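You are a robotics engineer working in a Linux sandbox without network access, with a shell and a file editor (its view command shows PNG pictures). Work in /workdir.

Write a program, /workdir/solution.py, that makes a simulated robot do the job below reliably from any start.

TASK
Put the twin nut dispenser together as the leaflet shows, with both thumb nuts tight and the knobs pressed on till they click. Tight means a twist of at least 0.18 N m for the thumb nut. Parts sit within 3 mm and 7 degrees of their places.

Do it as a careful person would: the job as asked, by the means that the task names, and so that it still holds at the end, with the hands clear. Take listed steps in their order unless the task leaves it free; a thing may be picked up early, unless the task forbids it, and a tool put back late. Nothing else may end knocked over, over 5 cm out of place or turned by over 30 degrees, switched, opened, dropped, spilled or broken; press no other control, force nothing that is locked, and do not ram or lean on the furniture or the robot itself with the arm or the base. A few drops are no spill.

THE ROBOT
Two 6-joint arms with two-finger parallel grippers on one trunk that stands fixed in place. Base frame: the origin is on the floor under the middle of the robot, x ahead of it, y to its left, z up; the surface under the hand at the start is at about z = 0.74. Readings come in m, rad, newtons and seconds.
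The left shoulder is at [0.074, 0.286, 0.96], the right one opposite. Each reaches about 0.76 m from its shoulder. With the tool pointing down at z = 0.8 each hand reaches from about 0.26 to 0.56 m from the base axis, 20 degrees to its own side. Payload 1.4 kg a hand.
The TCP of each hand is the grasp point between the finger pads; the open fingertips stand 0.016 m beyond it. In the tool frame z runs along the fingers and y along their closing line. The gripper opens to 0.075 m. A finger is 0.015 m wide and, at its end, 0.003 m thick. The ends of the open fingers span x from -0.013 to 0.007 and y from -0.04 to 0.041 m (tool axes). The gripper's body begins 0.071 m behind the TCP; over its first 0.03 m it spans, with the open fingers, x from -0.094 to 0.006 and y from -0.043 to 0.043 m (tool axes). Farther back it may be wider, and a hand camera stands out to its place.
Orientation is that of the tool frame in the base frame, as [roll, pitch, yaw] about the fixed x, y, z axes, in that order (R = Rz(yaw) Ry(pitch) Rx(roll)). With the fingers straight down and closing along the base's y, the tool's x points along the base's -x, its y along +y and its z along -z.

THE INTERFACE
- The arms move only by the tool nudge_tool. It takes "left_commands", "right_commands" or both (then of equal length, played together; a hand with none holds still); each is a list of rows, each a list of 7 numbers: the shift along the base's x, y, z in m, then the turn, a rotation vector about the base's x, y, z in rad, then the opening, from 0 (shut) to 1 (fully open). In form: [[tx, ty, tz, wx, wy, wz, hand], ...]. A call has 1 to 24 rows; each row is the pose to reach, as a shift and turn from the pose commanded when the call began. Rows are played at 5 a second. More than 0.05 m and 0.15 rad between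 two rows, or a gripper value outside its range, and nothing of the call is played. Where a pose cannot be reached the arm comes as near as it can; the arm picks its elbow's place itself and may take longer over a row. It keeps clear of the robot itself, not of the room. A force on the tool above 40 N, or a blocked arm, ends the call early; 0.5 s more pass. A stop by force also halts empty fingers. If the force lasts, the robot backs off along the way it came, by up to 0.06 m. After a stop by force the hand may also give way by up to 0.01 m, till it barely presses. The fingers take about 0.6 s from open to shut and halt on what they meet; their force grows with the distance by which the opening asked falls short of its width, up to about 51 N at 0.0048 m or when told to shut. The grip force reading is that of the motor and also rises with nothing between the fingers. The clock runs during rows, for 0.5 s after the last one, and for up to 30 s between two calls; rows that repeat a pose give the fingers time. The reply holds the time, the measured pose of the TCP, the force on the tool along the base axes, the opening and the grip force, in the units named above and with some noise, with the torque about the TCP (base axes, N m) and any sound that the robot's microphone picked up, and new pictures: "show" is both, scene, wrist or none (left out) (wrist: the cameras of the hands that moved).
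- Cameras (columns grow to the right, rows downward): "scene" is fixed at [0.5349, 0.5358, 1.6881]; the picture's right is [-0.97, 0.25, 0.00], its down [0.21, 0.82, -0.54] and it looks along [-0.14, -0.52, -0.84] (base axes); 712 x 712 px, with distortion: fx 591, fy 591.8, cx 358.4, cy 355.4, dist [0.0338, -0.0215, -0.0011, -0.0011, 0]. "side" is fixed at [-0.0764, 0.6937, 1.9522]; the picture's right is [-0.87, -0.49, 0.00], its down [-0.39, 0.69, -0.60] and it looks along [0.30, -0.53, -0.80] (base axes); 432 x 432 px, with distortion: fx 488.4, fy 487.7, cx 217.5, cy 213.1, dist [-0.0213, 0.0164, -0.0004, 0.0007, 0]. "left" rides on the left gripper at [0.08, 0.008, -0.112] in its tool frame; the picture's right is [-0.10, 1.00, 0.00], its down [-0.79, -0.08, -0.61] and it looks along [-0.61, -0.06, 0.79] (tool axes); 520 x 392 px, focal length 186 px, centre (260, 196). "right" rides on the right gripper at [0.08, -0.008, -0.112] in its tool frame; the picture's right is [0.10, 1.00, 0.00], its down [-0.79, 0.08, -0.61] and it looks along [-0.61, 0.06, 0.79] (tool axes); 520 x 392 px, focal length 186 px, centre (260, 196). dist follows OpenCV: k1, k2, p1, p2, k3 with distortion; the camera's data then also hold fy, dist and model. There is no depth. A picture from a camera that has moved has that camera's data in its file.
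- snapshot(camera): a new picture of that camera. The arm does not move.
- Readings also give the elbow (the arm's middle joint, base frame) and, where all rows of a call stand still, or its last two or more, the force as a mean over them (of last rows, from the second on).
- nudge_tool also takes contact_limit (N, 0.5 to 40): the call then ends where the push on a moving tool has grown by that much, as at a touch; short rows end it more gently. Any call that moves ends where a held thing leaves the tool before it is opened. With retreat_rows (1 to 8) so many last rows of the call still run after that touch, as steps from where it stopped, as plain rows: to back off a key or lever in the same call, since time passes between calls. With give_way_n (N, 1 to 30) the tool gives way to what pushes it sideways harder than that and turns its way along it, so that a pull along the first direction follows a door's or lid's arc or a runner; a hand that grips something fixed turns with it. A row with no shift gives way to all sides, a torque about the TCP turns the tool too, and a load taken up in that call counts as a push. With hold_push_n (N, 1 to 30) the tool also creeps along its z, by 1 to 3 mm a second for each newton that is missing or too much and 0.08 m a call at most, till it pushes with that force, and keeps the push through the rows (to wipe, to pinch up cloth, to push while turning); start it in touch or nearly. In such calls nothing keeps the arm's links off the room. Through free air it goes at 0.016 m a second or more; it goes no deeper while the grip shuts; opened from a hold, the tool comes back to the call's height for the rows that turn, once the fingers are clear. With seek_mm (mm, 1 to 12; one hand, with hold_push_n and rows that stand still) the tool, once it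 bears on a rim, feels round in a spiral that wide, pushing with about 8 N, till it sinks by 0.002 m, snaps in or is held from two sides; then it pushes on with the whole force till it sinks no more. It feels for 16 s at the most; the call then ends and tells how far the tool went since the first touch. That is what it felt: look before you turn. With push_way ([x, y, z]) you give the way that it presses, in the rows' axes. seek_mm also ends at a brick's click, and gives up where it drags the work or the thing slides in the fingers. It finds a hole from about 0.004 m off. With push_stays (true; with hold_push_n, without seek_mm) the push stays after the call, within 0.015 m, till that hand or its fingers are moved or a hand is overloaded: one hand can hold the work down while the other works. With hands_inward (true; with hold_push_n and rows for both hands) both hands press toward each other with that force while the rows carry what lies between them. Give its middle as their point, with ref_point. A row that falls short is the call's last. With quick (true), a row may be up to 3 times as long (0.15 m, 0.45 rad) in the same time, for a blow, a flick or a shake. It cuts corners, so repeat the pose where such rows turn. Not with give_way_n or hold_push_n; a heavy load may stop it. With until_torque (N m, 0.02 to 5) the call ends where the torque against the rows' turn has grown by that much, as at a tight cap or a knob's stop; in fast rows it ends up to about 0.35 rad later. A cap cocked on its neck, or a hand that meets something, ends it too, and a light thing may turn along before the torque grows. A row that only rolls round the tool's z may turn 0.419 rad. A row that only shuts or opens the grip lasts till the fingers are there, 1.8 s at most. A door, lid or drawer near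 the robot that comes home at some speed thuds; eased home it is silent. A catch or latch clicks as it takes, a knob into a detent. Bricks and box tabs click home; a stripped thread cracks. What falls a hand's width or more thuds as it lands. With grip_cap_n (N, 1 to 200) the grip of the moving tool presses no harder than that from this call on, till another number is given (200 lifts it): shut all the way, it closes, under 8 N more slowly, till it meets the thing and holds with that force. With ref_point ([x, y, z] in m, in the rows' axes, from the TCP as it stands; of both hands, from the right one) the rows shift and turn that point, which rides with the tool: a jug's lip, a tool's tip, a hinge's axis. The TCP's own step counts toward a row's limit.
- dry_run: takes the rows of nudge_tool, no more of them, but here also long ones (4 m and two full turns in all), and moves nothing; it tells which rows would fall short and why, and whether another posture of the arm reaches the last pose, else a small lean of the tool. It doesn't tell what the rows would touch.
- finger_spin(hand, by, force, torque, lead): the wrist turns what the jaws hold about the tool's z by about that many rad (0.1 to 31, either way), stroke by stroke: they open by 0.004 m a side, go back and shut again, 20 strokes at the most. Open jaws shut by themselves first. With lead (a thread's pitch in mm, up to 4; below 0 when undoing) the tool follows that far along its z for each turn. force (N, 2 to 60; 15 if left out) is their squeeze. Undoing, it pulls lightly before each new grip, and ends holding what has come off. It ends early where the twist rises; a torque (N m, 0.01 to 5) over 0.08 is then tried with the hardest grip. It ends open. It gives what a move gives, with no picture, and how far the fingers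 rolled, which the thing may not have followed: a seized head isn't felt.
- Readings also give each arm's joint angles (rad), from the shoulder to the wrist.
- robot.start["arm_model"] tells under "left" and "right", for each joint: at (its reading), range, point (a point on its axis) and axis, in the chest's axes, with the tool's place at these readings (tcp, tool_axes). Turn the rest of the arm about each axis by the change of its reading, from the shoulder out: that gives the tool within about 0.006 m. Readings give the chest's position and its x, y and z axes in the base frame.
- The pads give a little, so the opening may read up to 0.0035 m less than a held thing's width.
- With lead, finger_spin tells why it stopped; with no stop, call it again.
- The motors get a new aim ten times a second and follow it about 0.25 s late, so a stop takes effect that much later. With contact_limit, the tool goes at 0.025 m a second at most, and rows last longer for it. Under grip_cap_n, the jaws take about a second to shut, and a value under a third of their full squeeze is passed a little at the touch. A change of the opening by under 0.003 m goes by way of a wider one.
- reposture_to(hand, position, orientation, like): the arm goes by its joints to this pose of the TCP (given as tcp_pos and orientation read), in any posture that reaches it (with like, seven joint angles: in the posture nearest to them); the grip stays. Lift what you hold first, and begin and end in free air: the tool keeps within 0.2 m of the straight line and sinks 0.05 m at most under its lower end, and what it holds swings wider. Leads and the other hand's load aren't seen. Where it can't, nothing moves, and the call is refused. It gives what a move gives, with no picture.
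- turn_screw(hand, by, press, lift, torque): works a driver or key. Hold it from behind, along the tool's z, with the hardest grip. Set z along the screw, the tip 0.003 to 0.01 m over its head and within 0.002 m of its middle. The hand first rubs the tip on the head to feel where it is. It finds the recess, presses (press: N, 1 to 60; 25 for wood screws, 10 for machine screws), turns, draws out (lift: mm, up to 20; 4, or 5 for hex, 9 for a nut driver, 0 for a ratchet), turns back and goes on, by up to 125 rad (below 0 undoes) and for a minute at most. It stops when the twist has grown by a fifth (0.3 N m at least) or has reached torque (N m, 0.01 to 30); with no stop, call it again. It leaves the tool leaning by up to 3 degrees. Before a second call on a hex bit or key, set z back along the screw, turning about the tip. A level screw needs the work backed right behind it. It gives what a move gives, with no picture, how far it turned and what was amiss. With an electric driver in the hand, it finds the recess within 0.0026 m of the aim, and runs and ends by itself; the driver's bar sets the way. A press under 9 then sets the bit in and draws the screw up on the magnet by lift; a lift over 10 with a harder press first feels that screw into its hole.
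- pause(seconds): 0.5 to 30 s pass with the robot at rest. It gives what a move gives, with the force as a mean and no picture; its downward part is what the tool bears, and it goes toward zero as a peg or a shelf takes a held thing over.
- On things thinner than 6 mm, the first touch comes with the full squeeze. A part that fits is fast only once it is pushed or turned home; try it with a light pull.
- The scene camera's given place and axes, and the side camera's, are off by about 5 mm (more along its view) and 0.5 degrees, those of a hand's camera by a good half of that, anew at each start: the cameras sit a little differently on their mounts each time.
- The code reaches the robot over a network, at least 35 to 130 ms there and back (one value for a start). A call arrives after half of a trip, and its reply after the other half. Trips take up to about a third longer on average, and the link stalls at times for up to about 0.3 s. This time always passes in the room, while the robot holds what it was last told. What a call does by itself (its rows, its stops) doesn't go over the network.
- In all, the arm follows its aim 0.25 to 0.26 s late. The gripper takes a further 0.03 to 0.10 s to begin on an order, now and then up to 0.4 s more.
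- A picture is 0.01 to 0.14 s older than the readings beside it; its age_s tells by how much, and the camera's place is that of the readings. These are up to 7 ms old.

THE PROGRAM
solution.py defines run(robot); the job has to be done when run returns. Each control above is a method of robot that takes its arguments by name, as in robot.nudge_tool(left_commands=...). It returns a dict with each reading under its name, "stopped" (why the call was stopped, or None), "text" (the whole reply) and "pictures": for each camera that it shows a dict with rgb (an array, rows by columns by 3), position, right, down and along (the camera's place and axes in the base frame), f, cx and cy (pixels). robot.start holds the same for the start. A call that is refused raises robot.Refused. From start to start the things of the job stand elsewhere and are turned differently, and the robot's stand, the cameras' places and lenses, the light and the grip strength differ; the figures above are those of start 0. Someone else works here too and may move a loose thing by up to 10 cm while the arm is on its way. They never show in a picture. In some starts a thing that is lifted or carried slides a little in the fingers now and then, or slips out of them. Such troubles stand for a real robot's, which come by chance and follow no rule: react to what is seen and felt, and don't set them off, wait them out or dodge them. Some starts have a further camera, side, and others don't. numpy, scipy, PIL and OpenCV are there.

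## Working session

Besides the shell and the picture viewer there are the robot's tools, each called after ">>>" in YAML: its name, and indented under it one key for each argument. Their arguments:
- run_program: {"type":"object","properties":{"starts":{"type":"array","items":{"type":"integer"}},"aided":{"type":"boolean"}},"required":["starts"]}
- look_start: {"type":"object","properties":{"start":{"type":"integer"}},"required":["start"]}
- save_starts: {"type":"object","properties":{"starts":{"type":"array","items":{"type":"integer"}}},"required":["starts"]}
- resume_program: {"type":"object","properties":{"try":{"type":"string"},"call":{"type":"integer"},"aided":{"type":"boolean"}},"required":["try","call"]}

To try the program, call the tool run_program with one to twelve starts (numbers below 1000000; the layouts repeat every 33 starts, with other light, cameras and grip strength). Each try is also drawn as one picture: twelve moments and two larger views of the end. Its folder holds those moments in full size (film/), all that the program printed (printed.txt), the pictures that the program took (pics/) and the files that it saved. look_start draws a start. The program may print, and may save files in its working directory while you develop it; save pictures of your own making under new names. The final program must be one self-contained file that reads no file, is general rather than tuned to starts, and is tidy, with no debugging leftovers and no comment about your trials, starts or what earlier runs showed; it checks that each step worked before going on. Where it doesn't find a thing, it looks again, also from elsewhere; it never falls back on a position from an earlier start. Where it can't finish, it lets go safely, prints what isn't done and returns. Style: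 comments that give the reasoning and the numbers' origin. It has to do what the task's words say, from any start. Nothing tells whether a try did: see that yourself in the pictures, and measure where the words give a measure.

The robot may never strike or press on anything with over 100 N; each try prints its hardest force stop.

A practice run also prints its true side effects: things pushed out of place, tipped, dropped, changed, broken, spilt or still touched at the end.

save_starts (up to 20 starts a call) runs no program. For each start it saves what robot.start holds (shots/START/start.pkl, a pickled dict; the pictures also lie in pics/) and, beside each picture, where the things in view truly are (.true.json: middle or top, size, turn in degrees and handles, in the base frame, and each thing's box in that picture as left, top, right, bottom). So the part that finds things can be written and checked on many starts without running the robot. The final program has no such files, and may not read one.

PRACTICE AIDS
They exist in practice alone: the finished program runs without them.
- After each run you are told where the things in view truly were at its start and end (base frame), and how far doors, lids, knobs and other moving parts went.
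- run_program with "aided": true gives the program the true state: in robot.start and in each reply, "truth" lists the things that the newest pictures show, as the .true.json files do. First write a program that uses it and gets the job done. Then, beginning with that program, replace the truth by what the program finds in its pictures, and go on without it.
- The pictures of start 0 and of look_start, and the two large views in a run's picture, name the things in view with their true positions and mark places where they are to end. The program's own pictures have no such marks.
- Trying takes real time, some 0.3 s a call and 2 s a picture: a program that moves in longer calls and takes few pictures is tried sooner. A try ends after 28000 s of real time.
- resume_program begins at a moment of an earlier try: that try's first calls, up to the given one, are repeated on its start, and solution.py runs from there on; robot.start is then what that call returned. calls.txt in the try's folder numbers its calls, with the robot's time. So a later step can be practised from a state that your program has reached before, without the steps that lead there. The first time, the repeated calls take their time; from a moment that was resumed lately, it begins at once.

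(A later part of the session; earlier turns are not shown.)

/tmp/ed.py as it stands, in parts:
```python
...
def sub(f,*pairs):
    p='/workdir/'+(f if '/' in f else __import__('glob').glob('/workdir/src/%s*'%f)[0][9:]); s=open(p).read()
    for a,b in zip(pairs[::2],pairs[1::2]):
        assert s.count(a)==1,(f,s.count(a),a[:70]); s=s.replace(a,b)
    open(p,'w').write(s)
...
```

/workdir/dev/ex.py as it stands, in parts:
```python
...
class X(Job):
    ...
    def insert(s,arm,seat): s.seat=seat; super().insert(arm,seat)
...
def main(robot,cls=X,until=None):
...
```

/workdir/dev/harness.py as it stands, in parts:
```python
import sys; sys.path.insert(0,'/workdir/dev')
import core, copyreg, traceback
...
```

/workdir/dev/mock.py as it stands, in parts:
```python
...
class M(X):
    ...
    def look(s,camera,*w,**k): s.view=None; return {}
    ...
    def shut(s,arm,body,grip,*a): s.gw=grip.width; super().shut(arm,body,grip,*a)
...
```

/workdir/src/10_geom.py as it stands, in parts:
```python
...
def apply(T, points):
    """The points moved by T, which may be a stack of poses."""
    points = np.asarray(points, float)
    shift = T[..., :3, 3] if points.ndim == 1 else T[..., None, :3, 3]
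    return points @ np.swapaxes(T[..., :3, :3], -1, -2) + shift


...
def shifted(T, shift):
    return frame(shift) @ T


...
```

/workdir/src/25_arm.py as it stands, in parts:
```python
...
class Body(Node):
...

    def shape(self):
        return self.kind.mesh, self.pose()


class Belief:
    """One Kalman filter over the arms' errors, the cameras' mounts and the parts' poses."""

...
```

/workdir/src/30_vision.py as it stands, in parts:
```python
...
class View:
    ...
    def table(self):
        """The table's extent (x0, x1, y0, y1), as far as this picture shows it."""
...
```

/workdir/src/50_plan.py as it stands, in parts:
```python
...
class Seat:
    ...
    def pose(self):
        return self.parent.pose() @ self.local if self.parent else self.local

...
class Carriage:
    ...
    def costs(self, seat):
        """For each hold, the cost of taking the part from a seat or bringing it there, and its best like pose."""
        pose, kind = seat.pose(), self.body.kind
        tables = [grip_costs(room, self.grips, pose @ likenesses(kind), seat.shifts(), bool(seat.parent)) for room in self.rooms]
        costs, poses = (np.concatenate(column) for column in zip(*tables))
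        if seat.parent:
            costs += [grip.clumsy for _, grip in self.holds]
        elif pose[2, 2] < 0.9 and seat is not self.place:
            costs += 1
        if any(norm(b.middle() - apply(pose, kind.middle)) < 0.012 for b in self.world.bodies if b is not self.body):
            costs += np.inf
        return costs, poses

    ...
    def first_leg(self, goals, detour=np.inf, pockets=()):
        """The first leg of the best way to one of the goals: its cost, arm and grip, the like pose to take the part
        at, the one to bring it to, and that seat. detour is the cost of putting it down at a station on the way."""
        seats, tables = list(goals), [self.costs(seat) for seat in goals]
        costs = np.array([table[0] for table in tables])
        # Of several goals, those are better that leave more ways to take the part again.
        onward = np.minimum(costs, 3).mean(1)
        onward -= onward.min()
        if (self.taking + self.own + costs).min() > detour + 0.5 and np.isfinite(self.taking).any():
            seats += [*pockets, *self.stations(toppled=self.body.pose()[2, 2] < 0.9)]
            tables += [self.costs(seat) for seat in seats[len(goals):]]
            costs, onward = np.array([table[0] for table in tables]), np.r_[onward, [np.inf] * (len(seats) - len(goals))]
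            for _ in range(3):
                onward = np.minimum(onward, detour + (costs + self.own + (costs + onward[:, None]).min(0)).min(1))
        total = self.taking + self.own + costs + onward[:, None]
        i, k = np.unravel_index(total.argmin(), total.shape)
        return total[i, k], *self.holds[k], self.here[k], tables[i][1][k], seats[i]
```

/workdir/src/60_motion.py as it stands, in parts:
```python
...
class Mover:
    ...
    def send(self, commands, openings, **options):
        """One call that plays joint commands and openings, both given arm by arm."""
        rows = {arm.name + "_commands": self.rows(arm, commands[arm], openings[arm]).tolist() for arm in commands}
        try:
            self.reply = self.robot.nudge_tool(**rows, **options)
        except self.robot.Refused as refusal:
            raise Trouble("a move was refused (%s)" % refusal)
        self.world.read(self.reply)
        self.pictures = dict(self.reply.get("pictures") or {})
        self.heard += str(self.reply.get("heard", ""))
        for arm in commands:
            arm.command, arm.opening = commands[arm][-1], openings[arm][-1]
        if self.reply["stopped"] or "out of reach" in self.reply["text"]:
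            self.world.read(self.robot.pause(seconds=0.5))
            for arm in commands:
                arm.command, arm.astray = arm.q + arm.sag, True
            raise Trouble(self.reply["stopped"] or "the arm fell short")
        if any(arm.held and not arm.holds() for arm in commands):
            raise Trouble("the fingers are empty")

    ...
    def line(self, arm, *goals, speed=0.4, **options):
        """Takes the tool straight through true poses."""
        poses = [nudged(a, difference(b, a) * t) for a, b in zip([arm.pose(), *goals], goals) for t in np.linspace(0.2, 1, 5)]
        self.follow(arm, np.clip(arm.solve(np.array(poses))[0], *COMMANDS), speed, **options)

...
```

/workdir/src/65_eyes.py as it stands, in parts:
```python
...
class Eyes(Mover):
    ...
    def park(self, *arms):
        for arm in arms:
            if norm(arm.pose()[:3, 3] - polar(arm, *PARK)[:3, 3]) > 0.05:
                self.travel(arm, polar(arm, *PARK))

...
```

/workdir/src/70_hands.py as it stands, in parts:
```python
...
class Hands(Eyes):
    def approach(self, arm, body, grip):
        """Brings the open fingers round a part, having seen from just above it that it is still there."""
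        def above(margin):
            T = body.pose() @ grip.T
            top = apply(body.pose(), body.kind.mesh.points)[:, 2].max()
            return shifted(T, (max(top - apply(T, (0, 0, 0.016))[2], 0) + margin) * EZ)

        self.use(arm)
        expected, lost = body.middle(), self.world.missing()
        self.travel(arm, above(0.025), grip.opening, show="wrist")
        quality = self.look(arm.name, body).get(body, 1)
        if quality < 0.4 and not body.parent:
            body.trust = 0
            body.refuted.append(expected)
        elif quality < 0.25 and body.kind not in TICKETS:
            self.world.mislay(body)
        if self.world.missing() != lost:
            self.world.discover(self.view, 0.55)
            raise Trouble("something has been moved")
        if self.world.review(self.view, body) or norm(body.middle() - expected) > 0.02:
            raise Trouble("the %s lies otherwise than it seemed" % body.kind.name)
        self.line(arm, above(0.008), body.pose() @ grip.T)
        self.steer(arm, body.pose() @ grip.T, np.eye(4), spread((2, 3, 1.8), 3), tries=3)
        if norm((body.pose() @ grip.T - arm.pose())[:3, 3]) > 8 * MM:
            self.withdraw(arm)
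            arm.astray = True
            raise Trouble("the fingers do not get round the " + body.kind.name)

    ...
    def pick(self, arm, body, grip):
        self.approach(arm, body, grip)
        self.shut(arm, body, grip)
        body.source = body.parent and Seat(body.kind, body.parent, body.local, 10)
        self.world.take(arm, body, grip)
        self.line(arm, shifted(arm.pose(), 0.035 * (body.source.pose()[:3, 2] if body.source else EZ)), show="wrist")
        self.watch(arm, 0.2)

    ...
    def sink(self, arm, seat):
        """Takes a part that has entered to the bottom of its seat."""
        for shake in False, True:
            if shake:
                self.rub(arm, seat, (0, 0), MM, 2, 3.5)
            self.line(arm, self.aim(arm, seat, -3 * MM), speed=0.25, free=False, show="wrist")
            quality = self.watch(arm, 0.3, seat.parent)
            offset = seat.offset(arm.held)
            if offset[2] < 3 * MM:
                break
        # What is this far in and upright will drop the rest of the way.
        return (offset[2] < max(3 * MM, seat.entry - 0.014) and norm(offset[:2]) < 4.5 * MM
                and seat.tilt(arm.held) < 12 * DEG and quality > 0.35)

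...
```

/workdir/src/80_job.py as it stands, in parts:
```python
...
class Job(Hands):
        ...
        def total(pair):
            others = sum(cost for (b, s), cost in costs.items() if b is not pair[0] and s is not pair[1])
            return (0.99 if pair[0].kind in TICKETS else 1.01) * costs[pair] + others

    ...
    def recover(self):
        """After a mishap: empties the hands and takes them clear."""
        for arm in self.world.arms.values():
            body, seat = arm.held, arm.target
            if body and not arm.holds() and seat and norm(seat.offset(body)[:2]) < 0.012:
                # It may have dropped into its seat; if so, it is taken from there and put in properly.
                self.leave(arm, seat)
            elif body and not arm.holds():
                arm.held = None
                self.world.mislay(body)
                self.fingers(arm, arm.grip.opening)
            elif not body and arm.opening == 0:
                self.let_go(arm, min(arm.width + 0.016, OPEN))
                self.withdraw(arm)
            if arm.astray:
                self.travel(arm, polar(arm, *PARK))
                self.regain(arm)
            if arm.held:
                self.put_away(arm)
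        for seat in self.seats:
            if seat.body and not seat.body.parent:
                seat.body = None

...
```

```bash
cd /workdir && cat src/30_vision.py
```

```text
# ------------------------------------------------------------------ pictures

class View:
    """One picture, freed of lens distortion, with the camera's pose T (x right, y down, z along)."""

    def __init__(self, picture):
        rgb = np.ascontiguousarray(picture["rgb"])
        self.f, self.c = float(picture["f"]), np.array([picture["cx"], picture["cy"]], float) - 0.5
        if "dist" in picture:
            K = np.array([[self.f, 0, self.c[0]], [0, self.f, self.c[1]], [0, 0, 1]])
            given = K.copy()
            given[1, 1] = picture["fy"]
            maps = cv2.initUndistortRectifyMap(given, np.array(picture["dist"], float), None, K,
                                               rgb.shape[1::-1], cv2.CV_32FC1)
            rgb = cv2.remap(rgb, *maps, cv2.INTER_CUBIC, borderMode=cv2.BORDER_REPLICATE)
        self.rgb = rgb
        self.size = np.array(rgb.shape[1::-1])
        u, _, vt = np.linalg.svd(np.array([picture["right"], picture["down"], picture["along"]]).T)
        self.T = frame(picture["position"], u @ vt)
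        # The power lifts the weak edges of the black parts.
        self.tone = cv2.GaussianBlur(255 * (rgb.astype(np.float32) / 255) ** 0.8, (0, 0), 0.6)
        self.camera, self.blockers, self.looks, self.distances, self.near = None, [], {}, None, {}

    def pixels(self, local):
        return local[..., :2] / np.maximum(local[..., 2:], 1e-4) * self.f + self.c

    def project(self, points):
        return self.pixels(apply(inverse(self.T), points))

    def rays(self, pixels):
        return np.c_[(pixels - self.c) / self.f, np.ones(len(pixels))]

    def at_height(self, pixels, z):
        way = self.rays(np.atleast_2d(pixels)) @ self.T[:3, :3].T
        return self.T[:3, 3] + way * ((z - self.T[2, 3]) / np.minimum(way[:, 2], -1e-3))[:, None]

    def inside(self, pixels, margin=2):
        return np.all((pixels > margin) & (pixels < self.size - 1 - margin), axis=-1)

    def wood_colour(self):
        """The table's colour in this picture, or None if too little of it shows."""
        grid = np.mgrid[0:self.size[0]:4, 0:self.size[1]:4].reshape(2, -1).T
        x, y, _ = self.at_height(grid, TABLE).T
        colours = self.rgb[grid[:, 1], grid[:, 0]].astype(float)
        r, g, b = colours.T
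        wood = (x > 0.25) & (x < 0.7) & (abs(y) < 0.8) & (r > 1.16 * b) & (r > 0.97 * g) & (r < 1.25 * g) & (b > 55)
        return np.median(colours[wood], 0) if wood.sum() > 500 else None

    def table(self):
        """The table's extent (x0, x1, y0, y1), as far as this picture shows it."""
        x, y = np.mgrid[0.1:1.1:0.005, -1.1:1.1:0.005]
        pixels = self.project(np.stack([x, y, np.full_like(x, TABLE)], -1))
        wood = cv2.morphologyEx(np.uint8((read(self.looks[WOOD], pixels) > 0.5) & self.inside(pixels)),
                                cv2.MORPH_OPEN, np.ones((7, 7))) > 0
        x, y = x[wood.sum(1) > 12, 0], y[0, wood.sum(0) > 12]
        return np.array([x[0], x[-1], y[0], y[-1]])

    def classify(self, wood):
        """How much each pixel looks like each material. Measuring against the table's colour takes out
        the light and the camera's cast; grey things then lie at a = -0.12, b = 0.22."""
        colour = cv2.GaussianBlur(self.rgb.astype(np.float32), (0, 0), 0.7) + 8
        r, g, b = np.log(colour / (wood + 8).astype(np.float32)).transpose(2, 0, 1)
        a, b, light = r - g, b - g, (r + g + b) / 3
        looks = {RED: ramp(a, 0.15, 0.4) * ramp(b + 0.3 * a, -0.1, 0.1),
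                 ORANGE: ramp(a, 0.12, 0.3) * ramp(b + 0.3 * a, 0, -0.2),
                 GREEN: ramp(a, -0.2, -0.45) * ramp(b, 0.2, 0.05), BLUE: ramp(a, -0.2, -0.35) * ramp(b, 0.32, 0.48),
                 YELLOW: ramp(abs(a + 0.03), 0.25, 0.12) * ramp(b, -0.2, -0.45)}
        plain = 1 - np.minimum(sum(looks.values()), 1)
        grey = ramp(b - a, 0.08, 0.22)
        looks[BLACK] = plain * ramp(light + 0.5 * (1 - grey), -0.2, -0.65)
        looks[WHITE] = looks[METAL] = looks[CLEAR] = plain * grey * ramp(light, -1.1, -0.7)
        looks[WOOD] = plain * (1 - grey) * ramp(light, -1.4, -1.0)
        self.looks = looks

    def nearness(self, sigma):
        """For eight directions, how near each pixel is to an edge that runs that way,
        less what the clutter around it would give by chance."""
        if self.distances is None:
            smooth = cv2.GaussianBlur(self.tone, (0, 0), 0.6)
            grey = smooth.mean(2, keepdims=True)
            channels = np.concatenate([grey, 1.4 * (smooth - grey)], axis=2)
            gx, gy = (cv2.Sobel(channels, cv2.CV_32F, *order) for order in ((1, 0), (0, 1)))
            xx, yy, xy = (np.einsum("ijk,ijk->ij", u, v) for u, v in ((gx, gx), (gy, gy), (gx, gy)))
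            angle, size = 0.5 * np.arctan2(2 * xy, xx - yy), np.sqrt(xx + yy)
            edges = cv2.Canny((size * np.cos(angle)).astype(np.int16), (size * np.sin(angle)).astype(np.int16),
                              30, 50, L2gradient=True) > 0
            self.distances = []
            for k in range(8):
                free = np.ones(edges.shape, np.uint8)
                free[edges] = abs(wrap(angle[edges] - k * np.pi / 8, np.pi)) > 0.3
                self.distances.append(np.minimum(cv2.distanceTransform(free, cv2.DIST_L2, 3) * 8, 255).astype(np.uint8))
        if sigma not in self.near:
            table = np.exp(-0.5 * (np.arange(256) / 8 / sigma) ** 2).astype(np.float32)
            maps = [cv2.LUT(d, table) for d in self.distances]
            self.near[sigma] = np.array([m - 0.7 * cv2.blur(m, (31, 31)) for m in maps])
        return self.near[sigma]


def read(image, pixels):
    """Bilinear lookup at pixels of shape (rows, columns, 2)."""
    return cv2.remap(image, pixels.astype(np.float32), None, cv2.INTER_LINEAR, borderMode=cv2.BORDER_REPLICATE)


def cast(view, shapes, pixels, through=CLEAR):
    """Depth, normal and material of the nearest surface behind each pixel, and which shape it is."""
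    rays = view.rays(pixels).astype(np.float32)
    near = np.zeros(len(rays), np.float32)
    normals, stuff, owner = np.zeros((len(rays), 3)), np.full(len(rays), NOTHING), np.full(len(rays), -1)
    to_camera = inverse(view.T)
    for index, (mesh, T) in enumerate(shapes):
        T = to_camera @ T
        points = apply(T, mesh.points)
        chosen = np.arange(len(rays))
        if points[:, 2].min() > 0.005:
            spots = view.pixels(points)
            chosen = np.flatnonzero(np.all((pixels >= spots.min(0)) & (pixels <= spots.max(0)), axis=1))
        if not len(chosen) or points[:, 2].max() < 0.005:
            continue
        a, b, c = points[mesh.faces].transpose(1, 0, 2)
        spans = np.cross(b, c), np.cross(c, a), np.cross(a, b)
        volume = np.einsum("ij,ij->i", a, spans[0])
        front = np.flatnonzero((volume < -1e-15) & (mesh.stuff != through))
        if not len(front):
            continue
        # A ray's weights on a triangle's corners are all positive where it hits; they sum to 1 / depth.
        w = [rays[chosen] @ (span[front] / volume[front, None]).T.astype(np.float32) for span in spans]
        nearness = (w[0] + w[1] + w[2]) * (np.minimum(np.minimum(w[0], w[1]), w[2]) > -1e-4)
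        face = nearness.argmax(1)
        nearness = nearness[np.arange(len(face)), face]
        nearer = nearness > near[chosen]
        chosen, face = chosen[nearer], front[face[nearer]]
        near[chosen], owner[chosen] = nearness[nearer], index
        normals[chosen], stuff[chosen] = mesh.normals[face] @ T[:3, :3].T, mesh.stuff[face]
    return 1 / np.maximum(near, 0.01), normals, stuff, owner


class Outline:
    """Points along the edges of one shape that a view should show, past the other shapes."""

    def __init__(self, view, mesh, pose, others=(), spacing=2.5):
        T = inverse(view.T) @ pose
        points = apply(T, mesh.points)
        a, b = points[mesh.edges[:, 0]], points[mesh.edges[:, 1]]
        facing = np.einsum("ikj,ij->ik", mesh.normals[mesh.edges[:, 2:]] @ T[:3, :3].T, a) < 0
        clear = mesh.stuff[mesh.edges[:, 2]] == CLEAR
        shown = (facing[:, 0] != facing[:, 1]) | (mesh.sharp & (facing[:, 0] | clear))
        shown = np.flatnonzero(shown & (np.minimum(a[:, 2], b[:, 2]) > 0.004))
        length = np.minimum(np.linalg.norm(view.pixels(a[shown]) - view.pixels(b[shown]), axis=1), 600)
        count = np.maximum(np.round(length / spacing), length > 0.8).astype(int)
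        edge = np.repeat(shown, count)
        t = (np.arange(len(edge)) - np.repeat(np.cumsum(count) - count, count) + 0.5) / np.repeat(count, count)
        t = t * a[edge, 2] / (t * a[edge, 2] + (1 - t) * b[edge, 2])
        start, end = mesh.points[mesh.edges[edge, 0]], mesh.points[mesh.edges[edge, 1]]
        self.own = start + t[:, None] * (end - start)
        self.way = (end - start) / np.linalg.norm(end - start, axis=1, keepdims=True)
        self.length, self.clear = np.repeat(length / np.maximum(count, 1), count), clear[edge]
        self.update(view, pose)
        self.keep(view.inside(self.pixel))
        # Look just beside each point: the edge shows if nothing is in front and its two sides differ.
        beside = np.vstack([self.pixel - 0.4 * self.normal, self.pixel + 0.4 * self.normal])
        depth, normal, stuff, owner = cast(view, [(mesh, pose), *others, *view.blockers], beside)
        depth, normal, owner = depth.reshape(2, -1), normal.reshape(2, -1, 3), owner.reshape(2, -1)
        self.sides = stuff.reshape(2, -1).T
        z = self.local[:, 2]
        slack = 0.3 * MM + 2.0 * z / view.f
        # The shape's own surface, where it is seen at a grazing angle, may be much nearer than its edge.
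        free = (depth.max(0) > z - slack) & np.all(((depth > z - 2.5 * slack) | (owner == 0)) & (self.sides.T != VAGUE), axis=0)
        hit = view.rays(beside).reshape(2, -1, 3) * depth[..., None]
        differ = (((normal[0] * normal[1]).sum(1) < 0.93) | (abs(((hit[0] - hit[1]) * normal[0]).sum(1)) > MM)
                  | (self.sides[:, 0] != self.sides[:, 1]) | self.clear)
        # On the shape's rim: +1 where the normal points out of it, -1 where it points in.
        self.outward = (owner[0] == 0).astype(float) - (owner[1] == 0)
        self.plain = (self.sides[:, 0] != self.sides[:, 1]) | self.clear
        self.crease = abs(depth[0] - depth[1]) < 2 * slack
        self.keep(free & differ)
        if len(self.length) > 8:
            self.keep(~self.shadowed())

    def shadowed(self):
        """The creases that run so close beside an edge in depth that they would be drawn onto it."""
        others = KDTree(self.pixel).query(self.pixel, 8)[1]
        way = self.pixel[others] - self.pixel[:, None]
        across = abs((way * self.normal[:, None]).sum(2))
        beside = (across > 0.5) & (across < 3.2) & ((way ** 2).sum(2) - across ** 2 < 2.5)
        parallel = abs((self.normal[others] * self.normal[:, None]).sum(2)) > 0.9
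        return self.crease & (beside & parallel & ~self.crease[others]).any(1)

    def keep(self, chosen):
        for name, value in vars(self).items():
            setattr(self, name, value[chosen])

    def update(self, view, pose):
        self.world = apply(pose, self.own)
        self.local = apply(inverse(view.T), self.world)
        self.pixel = view.pixels(self.local)
        way = self.way @ pose[:3, :3].T @ view.T[:3, :3]
        tangent = way[:, :2] * self.local[:, 2:] - self.local[:, :2] * way[:, 2:]
        self.normal = tangent[:, ::-1] * [-1, 1] / (np.linalg.norm(tangent, axis=1, keepdims=True) + 1e-12)

    def gradient(self, view, pivot):
        """How far each point moves along its normal, in pixels, for a rigid step about the pivot."""
        x, z = self.local[:, :2], self.local[:, 2:]
        G = np.c_[self.normal, -(self.normal * x).sum(1, keepdims=True) / z] * view.f / z @ view.T[:3, :3].T
        return np.c_[G, np.cross(self.world - pivot, G)]

    def match(self, view, sigma):
        """How far along its normal each point's edge is in the picture, and the belief in that."""
        reach = np.ceil(2.5 * sigma)
        s = np.arange(-reach - 2, reach + 2.01, 0.5)
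        line = self.pixel[:, None] + s[:, None] * self.normal[:, None]
        along = (self.normal[:, ::-1] * [-1, 1])[:, None]
        colour = sum(read(view.tone, line + k * along) for k in (-1, 0, 1)) / 3
        step = colour[:, 4:-2] - colour[:, 2:-4]
        grey = step.mean(2, keepdims=True)
        strength = np.sqrt(grey[..., 0] ** 2 + 2 * ((step - grey) ** 2).sum(2))
        left, mid, right = strength[:, :-2], strength[:, 1:-1], strength[:, 2:]
        place = s[4:-4] + 0.25 * np.clip((right - left) / np.maximum(2 * mid - left - right, 1e-6), -1, 1)
        quality = (mid > left) * (mid >= right) * mid ** 2 / (mid ** 2 + 7.0 ** 2) * (1 + np.minimum(mid, 60) / 60) / 2
        # The colours beside a step should be those of the model, and black is darker than what lies beside it.
        for stuff in set(self.sides.ravel()) - {NOTHING}:
            look = read(view.looks[stuff], line)
            for side, beside in enumerate((look[:, 1:-7], look[:, 7:-1])):
                quality *= np.where(self.sides[:, side, None] == stuff, 0.3 + 0.7 * ramp(beside, 0, 0.6), 1)
        lighter = np.diff((self.sides != BLACK).astype(int), axis=1)
        quality *= np.where(lighter * grey[:, 1:-1, 0] < -0.3 * mid, 0.1, 1)
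        weight = quality * np.exp(-0.5 * (place / sigma) ** 2)
        total = weight.sum(1)
        return (weight * place).sum(1) / (total + 1e-9), total / (total + 0.08)

    def support(self, view):
        """The share of the outline that the picture shows."""
        shift, belief = self.match(view, 1.0)
        return np.average(ramp(belief, 0.2, 0.7) * (abs(shift) < 1.2), weights=self.length * self.plain)

    def rate(self, view, steps, pivot, sigma):
        """How well the points sit on the picture's edges after each rigid step about the pivot."""
        pick = slice(None, None, 1 + len(self.length) // 120)
        to_camera = view.T[:3, :3].T
        turns = (to_camera @ Rotation.from_rotvec(steps[:, 3:]).as_matrix()).astype(np.float32)
        local = (self.world[pick] - pivot).astype(np.float32) @ turns.transpose(0, 2, 1)
        local += ((pivot + steps[:, :3] - view.T[:3, 3]) @ to_camera.T)[:, None]
        pixel = np.clip(np.rint(view.pixels(local)), 0, view.size - 1).astype(int)
        direction = np.rint(np.arctan2(self.normal[pick, 1], self.normal[pick, 0]) / (np.pi / 8)).astype(int) % 8
        weight = (self.length * np.where(self.clear, 0.5, np.where(self.plain, 1, 0.4)))[pick] * pick.step
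        return view.nearness(sigma)[direction, pixel[..., 1], pixel[..., 0]] @ weight


def anneal(score, covariance, sigmas, count=360):
    """Particle search, coarse to fine, for the step that scores best among those that the covariance allows."""
    values, vectors = np.linalg.eigh(covariance)
    root = vectors * np.sqrt(np.maximum(values, 0))
    random = np.random.default_rng(0)
    z = random.standard_normal((3 * count, len(root)))
    z[0] = 0
    stride = 0.5
    for sigma in np.repeat(sigmas, 2):
        value = score(z @ root.T, sigma) - 1.5 * (z ** 2).sum(1)
        best = z[np.argsort(-value)[:count // 12]]
        z = np.repeat(best, 12, axis=0)
        z = np.vstack([best, z + stride * random.standard_normal(z.shape) * random.random((len(z), 1))])
        stride *= 0.75
    return best[0] @ root.T


class Fit:
    """Brings the belief into line with one picture. Afterwards, support[body] is the share of
    the body's outline that the picture shows, for those bodies of which a length (pixels) should be in view."""

    GOOD = 0.5

    def __init__(self, belief, view, bodies, others):
        self.belief, self.view, self.camera = belief, view, view.camera
        self.bodies, self.everything = bodies, [*bodies, *others]
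        self.change, self.P = np.zeros(Belief.SIZE), belief.P
        self.trace()
        self.search()
        self.refine((2, 1.4))
        self.trace()
        self.support = {body: outline.support(view) for body, outline in self.outlines.items()}
        self.length = {body: outline.length[outline.plain].sum() for body, outline in self.outlines.items()}
        for body in [b for b in self.outlines if self.support[b] < self.GOOD]:
            del self.outlines[body]
        self.refine((1.2, 1))
        belief.P = self.P

    def trace(self):
        self.view.T = self.camera.pose()
        shapes = {body: body.shape() for body in self.everything}
        self.outlines = {}
        for body in self.bodies:
            outline = Outline(self.view, *shapes[body], [shape for b, shape in shapes.items() if b is not body])
            if outline.length[outline.plain].sum() > 25:
                self.outlines[body] = outline

    def relative(self, body, pivot):
        """The body's motion against the camera, about the pivot."""
        return adjoint(frame(-pivot)) @ (body.motion() - self.camera.motion())

    def blur(self, body, P):
        """The doubt about where the body's outline is in the picture, in pixels."""
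        G = self.outlines[body].gradient(self.view, np.zeros(3)) @ self.relative(body, np.zeros(3))
        return np.sqrt(((G @ P) * G).sum(1).mean())

    def search(self):
        """Where the doubt is too wide for the edges to be followed, searches: first for the camera
        (with all that it does not carry), then for each body that is still in doubt."""
        view, found = self.view, {}
        apart = [b for b in self.outlines if b.root() is not self.camera.root()]
        if apart and min(self.blur(b, self.P) for b in apart) > 1.5:
            pivot = view.T[:3, 3]
            spreads = [J @ self.P @ J.T for J in (self.relative(b, pivot) for b in apart)]
            step = anneal(lambda s, sigma: sum(self.outlines[b].rate(view, s, pivot, sigma) for b in apart),
                          min(spreads, key=np.trace), (6, 4, 2.5))
            for body in apart:
                shift = self.outlines[body].gradient(view, pivot) @ step
                found[body] = self.evidence(body, shift, np.ones(len(shift)), 3.0)
            self.solve(found.values())
            self.trace()
        for body in sorted(self.outlines, key=lambda b: -self.outlines[b].length.sum()):
            blur = self.blur(body, self.P)
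            if blur > 1.5:
                outline, pivot = self.outlines[body], body.middle()
                J = self.relative(body, pivot)
                step = anneal(lambda s, sigma: outline.rate(view, s, pivot, sigma), J @ self.P @ J.T,
                              (6, 4, 2.5, 1.5) if blur > 4 else (2.5, 1.5), 180)
                shift = outline.gradient(view, pivot) @ step
                found[body] = self.evidence(body, shift, np.ones(len(shift)), 1.5)
                self.solve(found.values())

    def evidence(self, body, shift, weight, slack):
        """What shifts of the body's outline say about the errors, as an information matrix and vector.

        Neighbouring points err together, so a floor is set under the doubt: slack pixels for the
        whole outline, and as much for its swelling, which blur and sharpening bring about."""
        outline, pivot = self.outlines[body], body.middle()
        G = np.c_[outline.gradient(self.view, pivot), outline.outward]
        weight = weight * outline.length / 2
        H, g = G.T @ (G * weight[:, None]), G.T @ (weight * shift)
        H[6, 6] += 1 / (1.5 * slack) ** 2
        H, g = H[:6, :6] - np.outer(H[:6, 6], H[6, :6]) / H[6, 6], g[:6] - H[:6, 6] * g[6] / H[6, 6]
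        pixel = slack * norm(pivot - self.view.T[:3, 3]) / self.view.f + 0.1 * MM
        # A held part looks the same in every picture, so what its size says of its distance must not add up.
        sight = np.r_[pivot - self.view.T[:3, 3], 0, 0, 0] * (0.05 if body.root() is self.camera.root() else 0.01)
        floor = np.diag(np.repeat([pixel, pixel / body.kind.radius], 3) ** 2) + np.outer(sight, sight)
        damp = np.linalg.inv(np.eye(6) + H @ floor)
        J = self.relative(body, pivot)
        information = J.T @ damp @ H @ J
        return information, J.T @ damp @ g + information @ self.change

    def solve(self, evidence):
        self.P = self.belief.narrowed(sum((H for H, _ in evidence), np.zeros_like(self.P)))
        change = self.P @ sum((g for _, g in evidence), np.zeros(Belief.SIZE))
        self.belief.correct(change - self.change)
        self.change = change
        self.view.T = self.camera.pose()
        for body, outline in self.outlines.items():
            outline.update(self.view, body.pose())

    def refine(self, sigmas):
        for sigma in sigmas:
            self.solve([self.evidence(body, *outline.match(self.view, sigma), 0.2)
                        for body, outline in self.outlines.items()])
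```

```bash
cd /workdir && cat dev/ed.py && cat > /tmp/e1.py <<'EOF'
import sys; sys.path.insert(0,'/workdir/dev')
from ed import *
sub('25','''    def shape(self):
        return self.kind.mesh, self.pose()
''','''    def shape(self):
        return self.kind.mesh, self.pose()

    def toppled(self):
        return not self.parent and self.local[2, 2] < 0.9
''')
sub('50','''        if seat.parent:
            costs += [grip.clumsy for _, grip in self.holds]
''','''        if seat.parent:
            # A part that is taken up from its side hangs badly in the fingers, so it is first stood on the table.
            costs += [12 if self.body.toppled() else grip.clumsy for _, grip in self.holds]
''','toppled=self.body.pose()[2, 2] < 0.9','toppled=self.body.toppled()')
sub('70','''        self.approach(arm, body, grip)
        self.shut(arm, body, grip)
        body.source''','''        self.approach(arm, body, grip)
        self.shut(arm, body, grip, 0.6 * HANDLING[body.kind][0] * (body.toppled() and body.kind in (HOPPER, HOUSING)))
        body.source''',
'''        return (offset[2] < max(3 * MM, seat.entry - 0.014) and''','''        return (-5 * MM < offset[2] < max(3 * MM, seat.entry - 0.014) and''',
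'''        quality = self.look(arm.name, body).get(body, 1)
        afar = self.look("scene").get(body, 0)
        offset = seat.offset(body)
        if quality < 0.3 and afar < 0.3:
''','''        quality = self.look(arm.name, body).get(body, 1)
        best, least = max(quality, self.look("scene").get(body, 0)), 0.7 if "thud" in self.heard else 0.5
        if best < least:
            self.park(arm)
            best = max(best, self.look("scene", body).get(body, 0), self.look(arm.name, body).get(body, 0))
        offset = seat.offset(body)
        if best < least:
''')
sub('60','''            for arm in commands:
                arm.command, arm.astray = arm.q + arm.sag, True
''','''            for arm in commands:
                arm.command, arm.astray = arm.q + arm.sag, True
''')
sub('80','''            body, seat = arm.held, arm.target
''','''            body, seat, arm.load = arm.held, arm.target, np.zeros(6)
''')
EOF
python3 /tmp/e1.py && grep -h -B1 "sink True" runs/02[5-7]*/log.txt | grep look | sed 's/.*look \([a-z]*\).*off \[\([^ ]*\) \([^ ]*\) \([^ ]*\) .*/\1 \4/' | sort -k2,2n | head -8
cat > solution.py <<'EOF'
import sys; sys.path.insert(0,'/workdir/dev')
from ex import *
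def run(robot): main(robot)
EOF
nproc; (for s in 20 23 18 3; do python3 dev/mock.py $s & done; wait) 2>&1 | cut -c1-420
```

```text
import sys
def sub(f,*pairs):
    p='/workdir/'+(f if '/' in f else __import__('glob').glob('/workdir/src/%s*'%f)[0][9:]); s=open(p).read()
    for a,b in zip(pairs[::2],pairs[1::2]):
        assert s.count(a)==1,(f,s.count(a),a[:70]); s=s.replace(a,b)
    open(p,'w').write(s)
def cut(f,a,b,new):
    """replace from the line starting a up to (not including) b"""
    p='/workdir/'+(f if '/' in f else __import__('glob').glob('/workdir/src/%s*'%f)[0][9:]); s=open(p).read()
    assert s.count(a)==1,(f,s.count(a),a); i=s.index(a); j=s.index(b,i+len(a)) if b else len(s)
    open(p,'w').write(s[:i]+new+s[j:])
hopper -5.3
lid -4.1
cup -1.7
wheel -1.4
wheel -1.1
cup -1.0
ticket -1.0
cup -0.9
2
3 DONE 17 t 691 calls 351 cpu 52 [] cup.r18 cup.l24 pla.r24 nut.r18 nut.r42 hou.r24 hou.l30 whe.r24 whe.l36 kno.l30 kno.r30 hop.l36 hop.r30 lid.r36 lid.l54 tic.r42 tic.r42
20 DONE 17 t 744 calls 391 cpu 56 [] cup.l12 cup.l18 pla.l6 nut.l18 nut.r36 T(left 0 0.054 21 of 21) hou.l12 hou.l48 whe.l12 whe.l42 kno.r42 kno.l18> kno.r42 hop.l42 hop.r48 lid.l18 lid.r54 tic.r60 tic.r42
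23 DONE 17 t 726 calls 385 cpu 59 [] cup.r12 cup.r18 pla.l18> pla.r18 nut.l24 nut.r12 hou.r18 hou.r48 whe.r18 whe.l36 kno.l30 kno.l36 hop.r30 hop.l48 lid.r30 lid.l48 tic.r42 tic.r42
18 DONE 17 t 734 calls 387 cpu 84 [] RAKEF cup.l0 RAKEF cup.r0 RAKEF pla.l-6 hop.l12 D,[0.061,-0.035,0.000]> RAKET nut.r18 nut.r48 hou.l12 hou.r-6 whe.l12 whe.r24 kno.l24 hop.l24 hop.r30 lid.l24 lid.r30 tic.r42 tic.r42
```

```bash
cd /workdir && cat > /tmp/e2.py <<'EOF'
import sys; sys.path.insert(0,'/workdir/dev')
from ed import *
sub('50','''            # A part that is taken up from its side hangs badly in the fingers, so it is first stood on the table.
            costs += [12 if self.body.toppled() else grip.clumsy for _, grip in self.holds]
''','''            costs += [grip.clumsy for _, grip in self.holds]
''','''        if (self.taking + self.own + costs).min() > detour + 0.5 and''','''        # A part that is taken up from its side hangs badly in the fingers, so it had better be stood up first.
        rash = 12 * self.body.toppled()
        if (self.taking + self.own + costs).min() + rash > detour + 0.5 and''',
'''        i, k = np.unravel_index(total.argmin(), total.shape)
''','''        total[:len(goals)] += rash
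        i, k = np.unravel_index(total.argmin(), total.shape)
''')
sub('70','-5 * MM < offset[2]','-4 * MM < offset[2]')
EOF
python3 /tmp/e2.py; grep -n "384\|385" runs/027_start20/calls.txt | head -4
```

```text
384:384 819.1 s nudge_tool
385:385 824.6 s nudge_tool
```

>>> resume_program:
  try: "027_start20"
  call: 384
  aided: true

```text
start 20: the program ran to its end; ended at 1240 s after 192 calls; force stops 0; side effects: none; picture: runs/031_start20/film.png
truly, at the start (base frame, m): dispenser stand middle [0.474, 0.181, 0.795], turned 111.0 degrees; bridge plate middle [0.289, 0.15, 0.745], turned -106.0 degrees; catch cup middle [0.342, 0.384, 0.761], turned -58.0 degrees; wheel housing middle [0.277, 0.468, 0.771], turned -95.0 degrees; paddle wheel middle [0.436, 0.386, 0.758], turned -87.0 degrees; hopper middle [0.632, 0.458, 0.794], turned 56.0 degrees; red hopper lid middle [0.286, 0.581, 0.754], turned 37.0 degrees; red price ticket middle [0.566, -0.208, 0.769], turned -89.0 degrees; catch cup middle [0.466, -0.021, 0.761], turned 96.0 degrees; wheel housing middle [0.358, -0.209, 0.771], turned 164.0 degrees; paddle wheel middle [0.417, -0.14, 0.758], turned -90.0 degrees; hopper middle [0.473, -0.235, 0.794], turned 90.0 degrees; green hopper lid middle [0.437, -0.351, 0.754], turned 129.0 degrees; green price ticket middle [0.563, -0.122, 0.769], turned -89.0 degrees; thumb nut middle [0.404, 0.598, 0.748], turned 73.0 degrees; wheel knob middle [0.48, 0.507, 0.749], turned 124.0 degrees
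truly, at the end (base frame, m): dispenser stand middle [0.407, 0.175, 0.795], turned -94.0 degrees; bridge plate middle [0.419, 0.174, 0.833], turned 86.0 degrees; catch cup middle [0.414, 0.126, 0.777], turned 71.0 degrees; wheel housing middle [0.416, 0.126, 0.846], turned -93.0 degrees; paddle wheel middle [0.408, 0.126, 0.864], turned -93.0 degrees; hopper middle [0.423, 0.223, 0.924], turned 87.0 degrees; red hopper lid middle [0.423, 0.223, 0.984], turned -93.0 degrees; red price ticket middle [0.367, 0.226, 0.777], turned -94.0 degrees; catch cup middle [0.42, 0.222, 0.777], turned -88.0 degrees; wheel housing middle [0.423, 0.223, 0.846], turned -93.0 degrees; paddle wheel middle [0.413, 0.224, 0.864], turned -93.0 degrees; hopper middle [0.417, 0.126, 0.924], turned 87.0 degrees; green hopper lid middle [0.416, 0.126, 0.984], turned -93.0 degrees; green price ticket middle [0.358, 0.13, 0.777], turned -93.0 degrees; thumb nut middle [0.411, 0.057, 0.846], turned 131.0 degrees; wheel knob middle [0.377, 0.128, 0.864], turned 87.0 degrees
restore /workdir/runs/027_start20/ck_819.1_0.4198_0.2209_384.pkl 819.1_0.4197_0.2208
DONE | placed 17 | t 1240 wall 809 cpu 72 MB 246 | ['214 the housing lies otherwise than it seemed', '257 the paddle wheel lies otherwise than it seemed', '357 stopped in row 10 (right hand): the held thing left the tool', '393 stopped in row 8 (right hand): the held thing left the tool;', '400 something has been moved', '406 the fingers do not get round the hopper', '414 the fingers do not get round the hopper', '422 the fingers do not get round the hopper']
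```

```bash
cd /workdir && cut -c1-170 runs/031_start20/log.txt | head -100
```

```text
== hopper call 0 t 819.1 cpu 1
  pick hopper right tilt 18 w 55.3 at [0.491 -0.289 0.783] trust 0.82
    387 look hopper 0.76  e-t(abs) [0.3 -1.2 -0.1]
    389 steer 1 from 6.1 [-0.5 0.9 -0.9 -0.5 -0.2 0.4]
    391 look hopper 0.80  e-t [3.4 0.1 -0.2] tilt 90
    width 54.7 in hand [1.7 -1.4 1.8 0.9 0.9 0.4]
  put down [0.276 -0.025 0.740]
  STOP 392 stopped in row 8 (right hand): the held thing left the tool; the commanded pose is now the measured one
  TROUBLE 393 stopped in row 8 (right hand): the held thing left the tool; the commanded pose is now the measured one
    396 regain
== hopper call 396 t 849.6 cpu 6
  inspect [0.454 -0.248 0.794] 0.55
  pick hopper right tilt 30 w 55.3 at [0.502 -0.332 0.783] trust 0.86
    400 look hopper 0.07  
  TROUBLE 400 something has been moved
== hopper call 400 t 865.2 cpu 15
  pick hopper right tilt 66 w 2.5 at [0.574 -0.363 0.783] trust 0.59
    401 look hopper 0.57  e-t(abs) [0.9 -4.1 -0.2]
    405 steer 3 from 25.4 [-6.7 22.5 1.0 -2.5 -1.1 -2.8]
  TROUBLE 406 the fingers do not get round the hopper
    408 regain
== hopper call 408 t 889.5 cpu 19
  pick hopper right tilt 60 w 2.5 at [0.576 -0.369 0.783] trust 0.58
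    409 look hopper 0.61  e-t(abs) [0.3 -2.0 -0.2]
    413 steer 3 from 22.0 [-7.3 19.3 -2.9 -0.7 -0.5 -2.3]
  TROUBLE 414 the fingers do not get round the hopper
    416 regain
== hopper call 416 t 911.0 cpu 23
  pick hopper right tilt 66 w 2.5 at [0.576 -0.369 0.783] trust 0.60
    417 look hopper 0.75  e-t(abs) [-2.2 -0.9 -0.2]
    421 steer 3 from 22.4 [-6.6 20.0 -1.4 -0.8 -1.8 -2.1]
  TROUBLE 422 the fingers do not get round the hopper
    424 regain
== hopper call 424 t 933.9 cpu 27
  pick hopper right tilt 42 w 55.3 at [0.575 -0.369 0.783] trust 0.69
    425 look hopper 0.61  e-t(abs) [1.5 -3.3 -0.2]
    427 steer 1 from 5.5 [-0.6 -0.8 -0.0 -0.3 -0.5 -0.0]
    429 look hopper 0.57  e-t [4.1 0.7 3.3] tilt 90
    width 55.0 in hand [-0.6 -3.8 -3.4 -2.1 1.7 -2.9]
  put down [0.258 0.101 0.783]
    431 look hopper 0.45  e-t [1.4 -0.4 0.9] tilt 91
    434 look hopper 0.43  e-t(abs) [-1.6 -1.5 -0.1]
== hopper call 434 t 960.6 cpu 34
  pick hopper left tilt 36 w 55.3 at [0.258 0.153 0.783] trust 0.50
    437 look hopper 0.83  e-t(abs) [0.2 1.5 -0.1]
    441 steer 3 from 9.7 [-2.3 -2.3 -2.6 -1.4 0.8 0.3]
    443 look hopper 0.78  e-t [0.4 0.3 -0.8] tilt 90
    width 54.7 in hand [0.3 0.6 3.4 -0.1 -0.8 0.6]
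  put down [0.276 -0.025 0.740]
    445 look hopper 0.77  e-t [0.1 -0.4 -1.3] tilt 1
    448 look hopper 0.68  e-t(abs) [1.9 -1.5 0.1]
== hopper call 448 t 1001.4 cpu 42
  pick hopper left tilt 24 w 55.3 at [0.276 -0.024 0.794] trust 0.65
    449 look hopper 0.80  e-t(abs) [1.8 -1.3 0.1]
    452 look hopper 0.73  e-t [2.1 1.5 0.3] tilt 1
    width 54.9 in hand [3.2 1.1 -1.6 -0.8 1.8 -0.4]
    453 look hopper 0.65 stand -1.00 off [-4.9 0.7 23.2 0.0 1.2 0.4] e-t [2.9 0.3 -1.7] tilt 1
    455 steer 1 from 3.6 [1.2 1.7 12.6 0.3 0.1 -0.2]
    456 look hopper 0.67 stand -1.00 off [0.6 2.5 12.0 0.7 0.1 0.7] e-t [3.5 1.1 -0.9] tilt 1
    459 steer 3 from 1.7 [0.7 1.4 11.1 0.7 0.2 0.1]
    460 enter True [1.2 1.9 4.4 0.1 0.4 0.1]
    461 look hopper 0.75 stand -1.00 off [5.0 1.5 -1.4 0.3 -2.5 -0.7] e-t [4.3 1.6 -2.4] tilt 1
    sink False
    462 look hopper 0.69 stand -1.00 off [1.0 1.1 22.2 0.5 -0.1 -0.6] e-t [3.5 1.0 -0.8] tilt 1
    464 steer 1 from 4.5 [-3.3 1.7 11.1 0.4 0.9 0.0]
    465 look hopper 0.69 stand -1.00 off [-4.0 1.5 10.6 0.3 1.1 0.2] e-t [2.8 0.9 -1.4] tilt 0
    467 steer 2 from 3.1 [-1.0 1.0 10.9 0.1 0.6 0.5]
    468 RUB from [-0.3 -0.5 6.5 -0.7 0.5 0.7] rounds 3 True [3.7 -0.6 1.4 -1.2 0.4 0.2]
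    471 enter True [3.7 -0.6 1.4 -1.2 0.4 0.2]
    472 look hopper 0.65 stand -1.00 off [1.8 1.6 -0.1 0.7 0.2 -0.2] e-t [2.7 1.1 -0.0] tilt 1
    sink True
    leave
    474 look hopper 0.83 off [0.4 1.0 0.3 0.5 -0.4 -0.4] e-t [-0.3 0.7 0.4] tilt 0
== red lid call 474 t 1042.9 cpu 48
  pick red lid left tilt 18 w 35.2 at [0.288 0.584 0.754] trust 0.91
    476 look lid 0.90  e-t(abs) [1.6 3.3 -0.3]
    480 steer 3 from 8.7 [1.5 -2.6 -1.3 -0.5 0.2 0.3]
    482 look lid 0.96  e-t [-0.5 4.5 1.7] tilt 1
    width 35.4 in hand [-1.7 -0.0 2.4 0.5 -0.5 0.0]
    484 look lid 0.96 hopper 0.84 off [5.4 -0.2 24.3 -0.3 -1.4 -0.7] e-t [0.5 0.1 0.2] tilt 1
    486 look lid 0.96 hopper 0.81 off [1.2 -2.5 13.1 -1.0 -0.6 -0.0] e-t [0.4 0.2 1.0] tilt 1
    487 steer 1 from 2.6 [0.2 0.1 12.3 -0.4 -0.5 0.0]
    488 enter True [0.3 0.6 0.3 -2.4 -0.2 0.0]
    489 look lid 0.95 hopper 0.77 off [0.5 -0.3 0.6 0.5 -0.3 -0.0] e-t [0.8 0.1 0.4] tilt 1
    sink True
    leave
    491 look lid 0.81 off [0.4 -0.5 0.6 1.7 -1.2 -0.6] e-t [0.5 -0.4 0.4] tilt 0
== green lid call 491 t 1078.8 cpu 53
  pick green lid right tilt 48 w 13.0 at [0.436 -0.352 0.754] trust 0.49
    493 look lid 0.86  e-t(abs) [2.2 -0.2 -0.2]
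    496 look lid 0.81  e-t [1.6 1.1 0.8] tilt 0
    width 13.4 in hand [-0.2 -0.4 -0.2 0.3 0.2 -0.2]
    498 look lid 0.79 hopper 0.70 off [-0.0 2.0 17.7 1.2 0.3 0.3] e-t [1.2 -0.5 0.5] tilt 1
    500 look lid 0.86 hopper 0.73 off [-1.1 3.4 8.8 2.3 -0.6 3.3] e-t [0.5 0.8 2.0] tilt 1
    506 steer 6 from 4.7 [0.4 -0.6 9.6 0.9 -0.1 0.6]
    507 look lid 0.87 hopper 0.74 off [1.2 -0.5 9.5 0.6 0.3 0.5] e-t [1.2 0.6 1.1] tilt 1
    510 steer 3 from 2.8 [-0.3 0.1 11.1 0.6 0.3 0.6]
    511 RUB from [1.1 -0.8 7.3 0.7 0.2 0.8] rounds 3 False [-1.2 2.3 5.8 1.1 0.5 0.8]
    514 enter False [-1.2 2.3 5.8 1.1 0.5 0.8]
    515 look lid 0.88 hopper 0.74 off [-1.9 3.1 17.1 1.4 0.8 -0.4] e-t [1.6 0.6 0.2] tilt 1
```

```bash
cd /workdir && grep -h -B3 "left the tool; the comm" runs/0{0,1,2}*/log.txt | grep -A3 -B3 STOP | grep -E "look|STOP" | cut -c1-90 | grep -B1 STOP | grep look; cat > /tmp/e3.py <<'EOF'
import sys; sys.path.insert(0,'/workdir/dev')
from ed import *
sub('70','''            return shifted(T, (max(top - apply(T, (0, 0, 0.016))[2], 0) + margin) * EZ)

        self.use(arm)
''','''            return shifted(T, (max(top - apply(T, (0, 0, 0.016))[2], 0) + margin) * EZ + out)

        # To the wall of a hopper that lies on its side, one finger has to go in by the opening.
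        out = 0.03 * body.pose()[:3, 2] * (body.kind is HOPPER and body.toppled() and grip.width < 5 * MM)
        self.use(arm)
''','''        self.line(arm, above(0.008), body.pose() @ grip.T)
''','''        self.line(arm, above(0.008), shifted(body.pose() @ grip.T, out), body.pose() @ grip.T)
''')
EOF
python3 /tmp/e3.py; cat > dev/build.sh <<'EOF'
#!/bin/sh
cd /workdir && cat src/*.py > solution.py && python3 -m py_compile solution.py && wc solution.py
EOF
chmod +x dev/build.sh; ls src; grep -n "^def \|^class " dev/t_plan.py; cat dev/t_plan.py | head -30; python3 -m pyflakes --version 2>&1 | head -1
```

```text
    184 look nut 0.99  e-t [0.5 -0.6 -0.2] tilt 0
    194 look nut 0.96  e-t [0.6 -0.7 -0.3] tilt 0
    204 look nut 0.98  e-t [0.7 -0.7 -0.4] tilt 0
    226 look nut 0.95  e-t [-0.0 -0.3 -0.7] tilt 0
    203 look nut 0.95  e-t [0.1 -0.6 -0.1] tilt 0
    212 look nut 0.95  e-t [0.1 -0.6 -0.1] tilt 0
    219 look nut 0.94  e-t [0.2 -0.6 -0.1] tilt 0
    226 look nut 0.95  e-t [0.2 -0.6 -0.1] tilt 0
    233 look nut 0.92  e-t [0.2 -0.6 -0.1] tilt 0
    132 look nut 0.98  
    159 look nut 0.96  
    168 look nut 0.94  
    26 look stand 0.91  e-t(abs) [-2.0 5.0 5.9]
    311 look housing 0.99  e-t [1.3 -1.1 0.9] tilt 0
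    355 look hopper 0.58  e-t [2.0 -1.8 -0.7] tilt 1
    133 look nut 0.99  
    164 look nut 0.84  e-t [0.2 0.2 -0.3] tilt 0
    177 look nut 0.87  e-t [0.2 1.2 -0.3] tilt 0
10_geom.py
20_parts.py
25_arm.py
30_vision.py
35_search.py
40_world.py
50_plan.py
60_motion.py
65_eyes.py
70_hands.py
80_job.py
3:class Fake:
5:def setup(st):
from core import *
LAY=pickle.load(open('/workdir/dev/layouts.pkl','rb'))
class Fake:
    def __init__(s,st): s.start=load(st)
def setup(st):
    j=Job(Fake(st)); w=j.world; used=[]
    L=list(LAY[st]); TB=true_bodies(truth(st))
    for name,T in L:
        b=next((b for b in w.kit if b.kind.name==name and b not in used),None)
        if b is None: continue
        used.append(b)
        if b.kind in TICKETS:
            if b.kind is RED_TICKET or not w.rack.trust: w.rack.local=T@inverse(b.local); w.rack.trust=1
        else: b.local=T; b.trust=1
    lf=w.of(LEAFLET)[0]; x=lf.pose()[0,3] if lf.trust else w.stand.pose()[0,3]+.12
    w.table=np.array([x-.39,x+.25,-1,1])
    return j
if __name__=='__main__':
  for st in map(int,sys.argv[1:]):
    j=setup(st); w=j.world; line=[]; t0=time.time()
    for seats in j.steps():
        j.seats+=seats
        for k in range(12):
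            empty=[s for s in seats if not s.body]
            if not empty: break
            un=[(b,s) for s in empty for b in j.loose(s.kind) if b not in w.bodies]
            if un:
                b,s=un[0]; b.parent,b.local=s.parent,s.local; s.body=b; line.append('?'); continue
            plan,seat=j.match(empty); b=plan.body
            try:
python3.13: No module named pyflakesgrep: runs/00*/log.txt: No such file or directory
grep: runs/01*/log.txt: No such file or directory
```

```bash
cd /workdir && dev/build.sh && mkdir -p snap/032 && cp src/*.py snap/032/ && (for s in 20 5; do python3 dev/mock.py $s & done; wait) 2>&1 | cut -c1-320
```

```text
  2520  17226 132546 solution.py
20 DONE 17 t 778 calls 427 cpu 21 [] cup.l12 cup.l18 pla.l6 nut.l18 nut.r36 T(left 0 0.054 21 of 21) hou.l12 hou.l48 whe.l12 whe.l42 kno.r42 kno.l18> kno.r42 hop.l42 hop.r48 lid.l18 lid.r54 tic.r60 tic.r42
5 DONE 17 t 762 calls 419 cpu 22 [] A nut.l36> cup.l18 cup.r18 pla.l30 nut.l18 nut.r24 hou.r24 hou.l24 whe.l30 whe.r30 kno.r30 kno.l30 hop.l30 hop.r48 lid.l42 lid.r42 tic.r48 tic.r42
```

>>> run_program:
  starts: [113]

```text
start 113: the program ran to its end; ended at 904 s after 423 calls; force stops 0; side effects: none; picture: runs/032_start113/film.png
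truly, at the start (base frame, m): dispenser stand middle [0.491, -0.091, 0.795], turned -90.0 degrees; bridge plate middle [0.341, -0.041, 0.745], turned -82.0 degrees; catch cup middle [0.364, 0.27, 0.761], turned 21.0 degrees; wheel housing middle [0.522, 0.145, 0.771], turned 111.0 degrees; paddle wheel middle [0.497, 0.263, 0.758], turned -96.0 degrees; hopper middle [0.717, 0.287, 0.794], turned 122.0 degrees; red hopper lid middle [0.519, 0.446, 0.754], turned -135.0 degrees; red price ticket middle [0.583, -0.44, 0.769], turned -88.0 degrees; catch cup middle [0.361, -0.261, 0.761], turned -23.0 degrees; wheel housing middle [0.396, -0.568, 0.771], turned -107.0 degrees; paddle wheel middle [0.489, -0.304, 0.758], turned -68.0 degrees; hopper middle [0.488, -0.473, 0.794], turned 14.0 degrees; green hopper lid middle [0.332, -0.396, 0.754], turned 50.0 degrees; green price ticket middle [0.579, -0.354, 0.769], turned -88.0 degrees; thumb nut middle [0.418, 0.183, 0.748], turned 18.0 degrees; wheel knob middle [0.382, 0.132, 0.749], turned -165.0 degrees
truly, at the end (base frame, m): dispenser stand middle [0.491, -0.091, 0.795], turned -90.0 degrees; bridge plate middle [0.504, -0.09, 0.833], turned -90.0 degrees; catch cup middle [0.504, -0.044, 0.777], turned -74.0 degrees; wheel housing middle [0.504, -0.043, 0.846], turned 90.0 degrees; paddle wheel middle [0.498, -0.043, 0.864], turned -90.0 degrees; hopper middle [0.505, -0.043, 0.924], turned 90.0 degrees; red hopper lid middle [0.505, -0.043, 0.984], turned -90.0 degrees; red price ticket middle [0.444, -0.043, 0.777], turned -90.0 degrees; catch cup middle [0.501, -0.139, 0.777], turned -23.0 degrees; wheel housing middle [0.504, -0.138, 0.846], turned -91.0 degrees; paddle wheel middle [0.495, -0.138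, 0.864], turned -91.0 degrees; hopper middle [0.505, -0.139, 0.924], turned 89.0 degrees; green hopper lid middle [0.505, -0.138, 0.984], turned 89.0 degrees; green price ticket middle [0.446, -0.138, 0.777], turned -90.0 degrees; thumb nut middle [0.504, 0.027, 0.846], turned -40.0 degrees; wheel knob middle [0.463, -0.137, 0.864], turned 89.0 degrees
The dispenser is put together.
```

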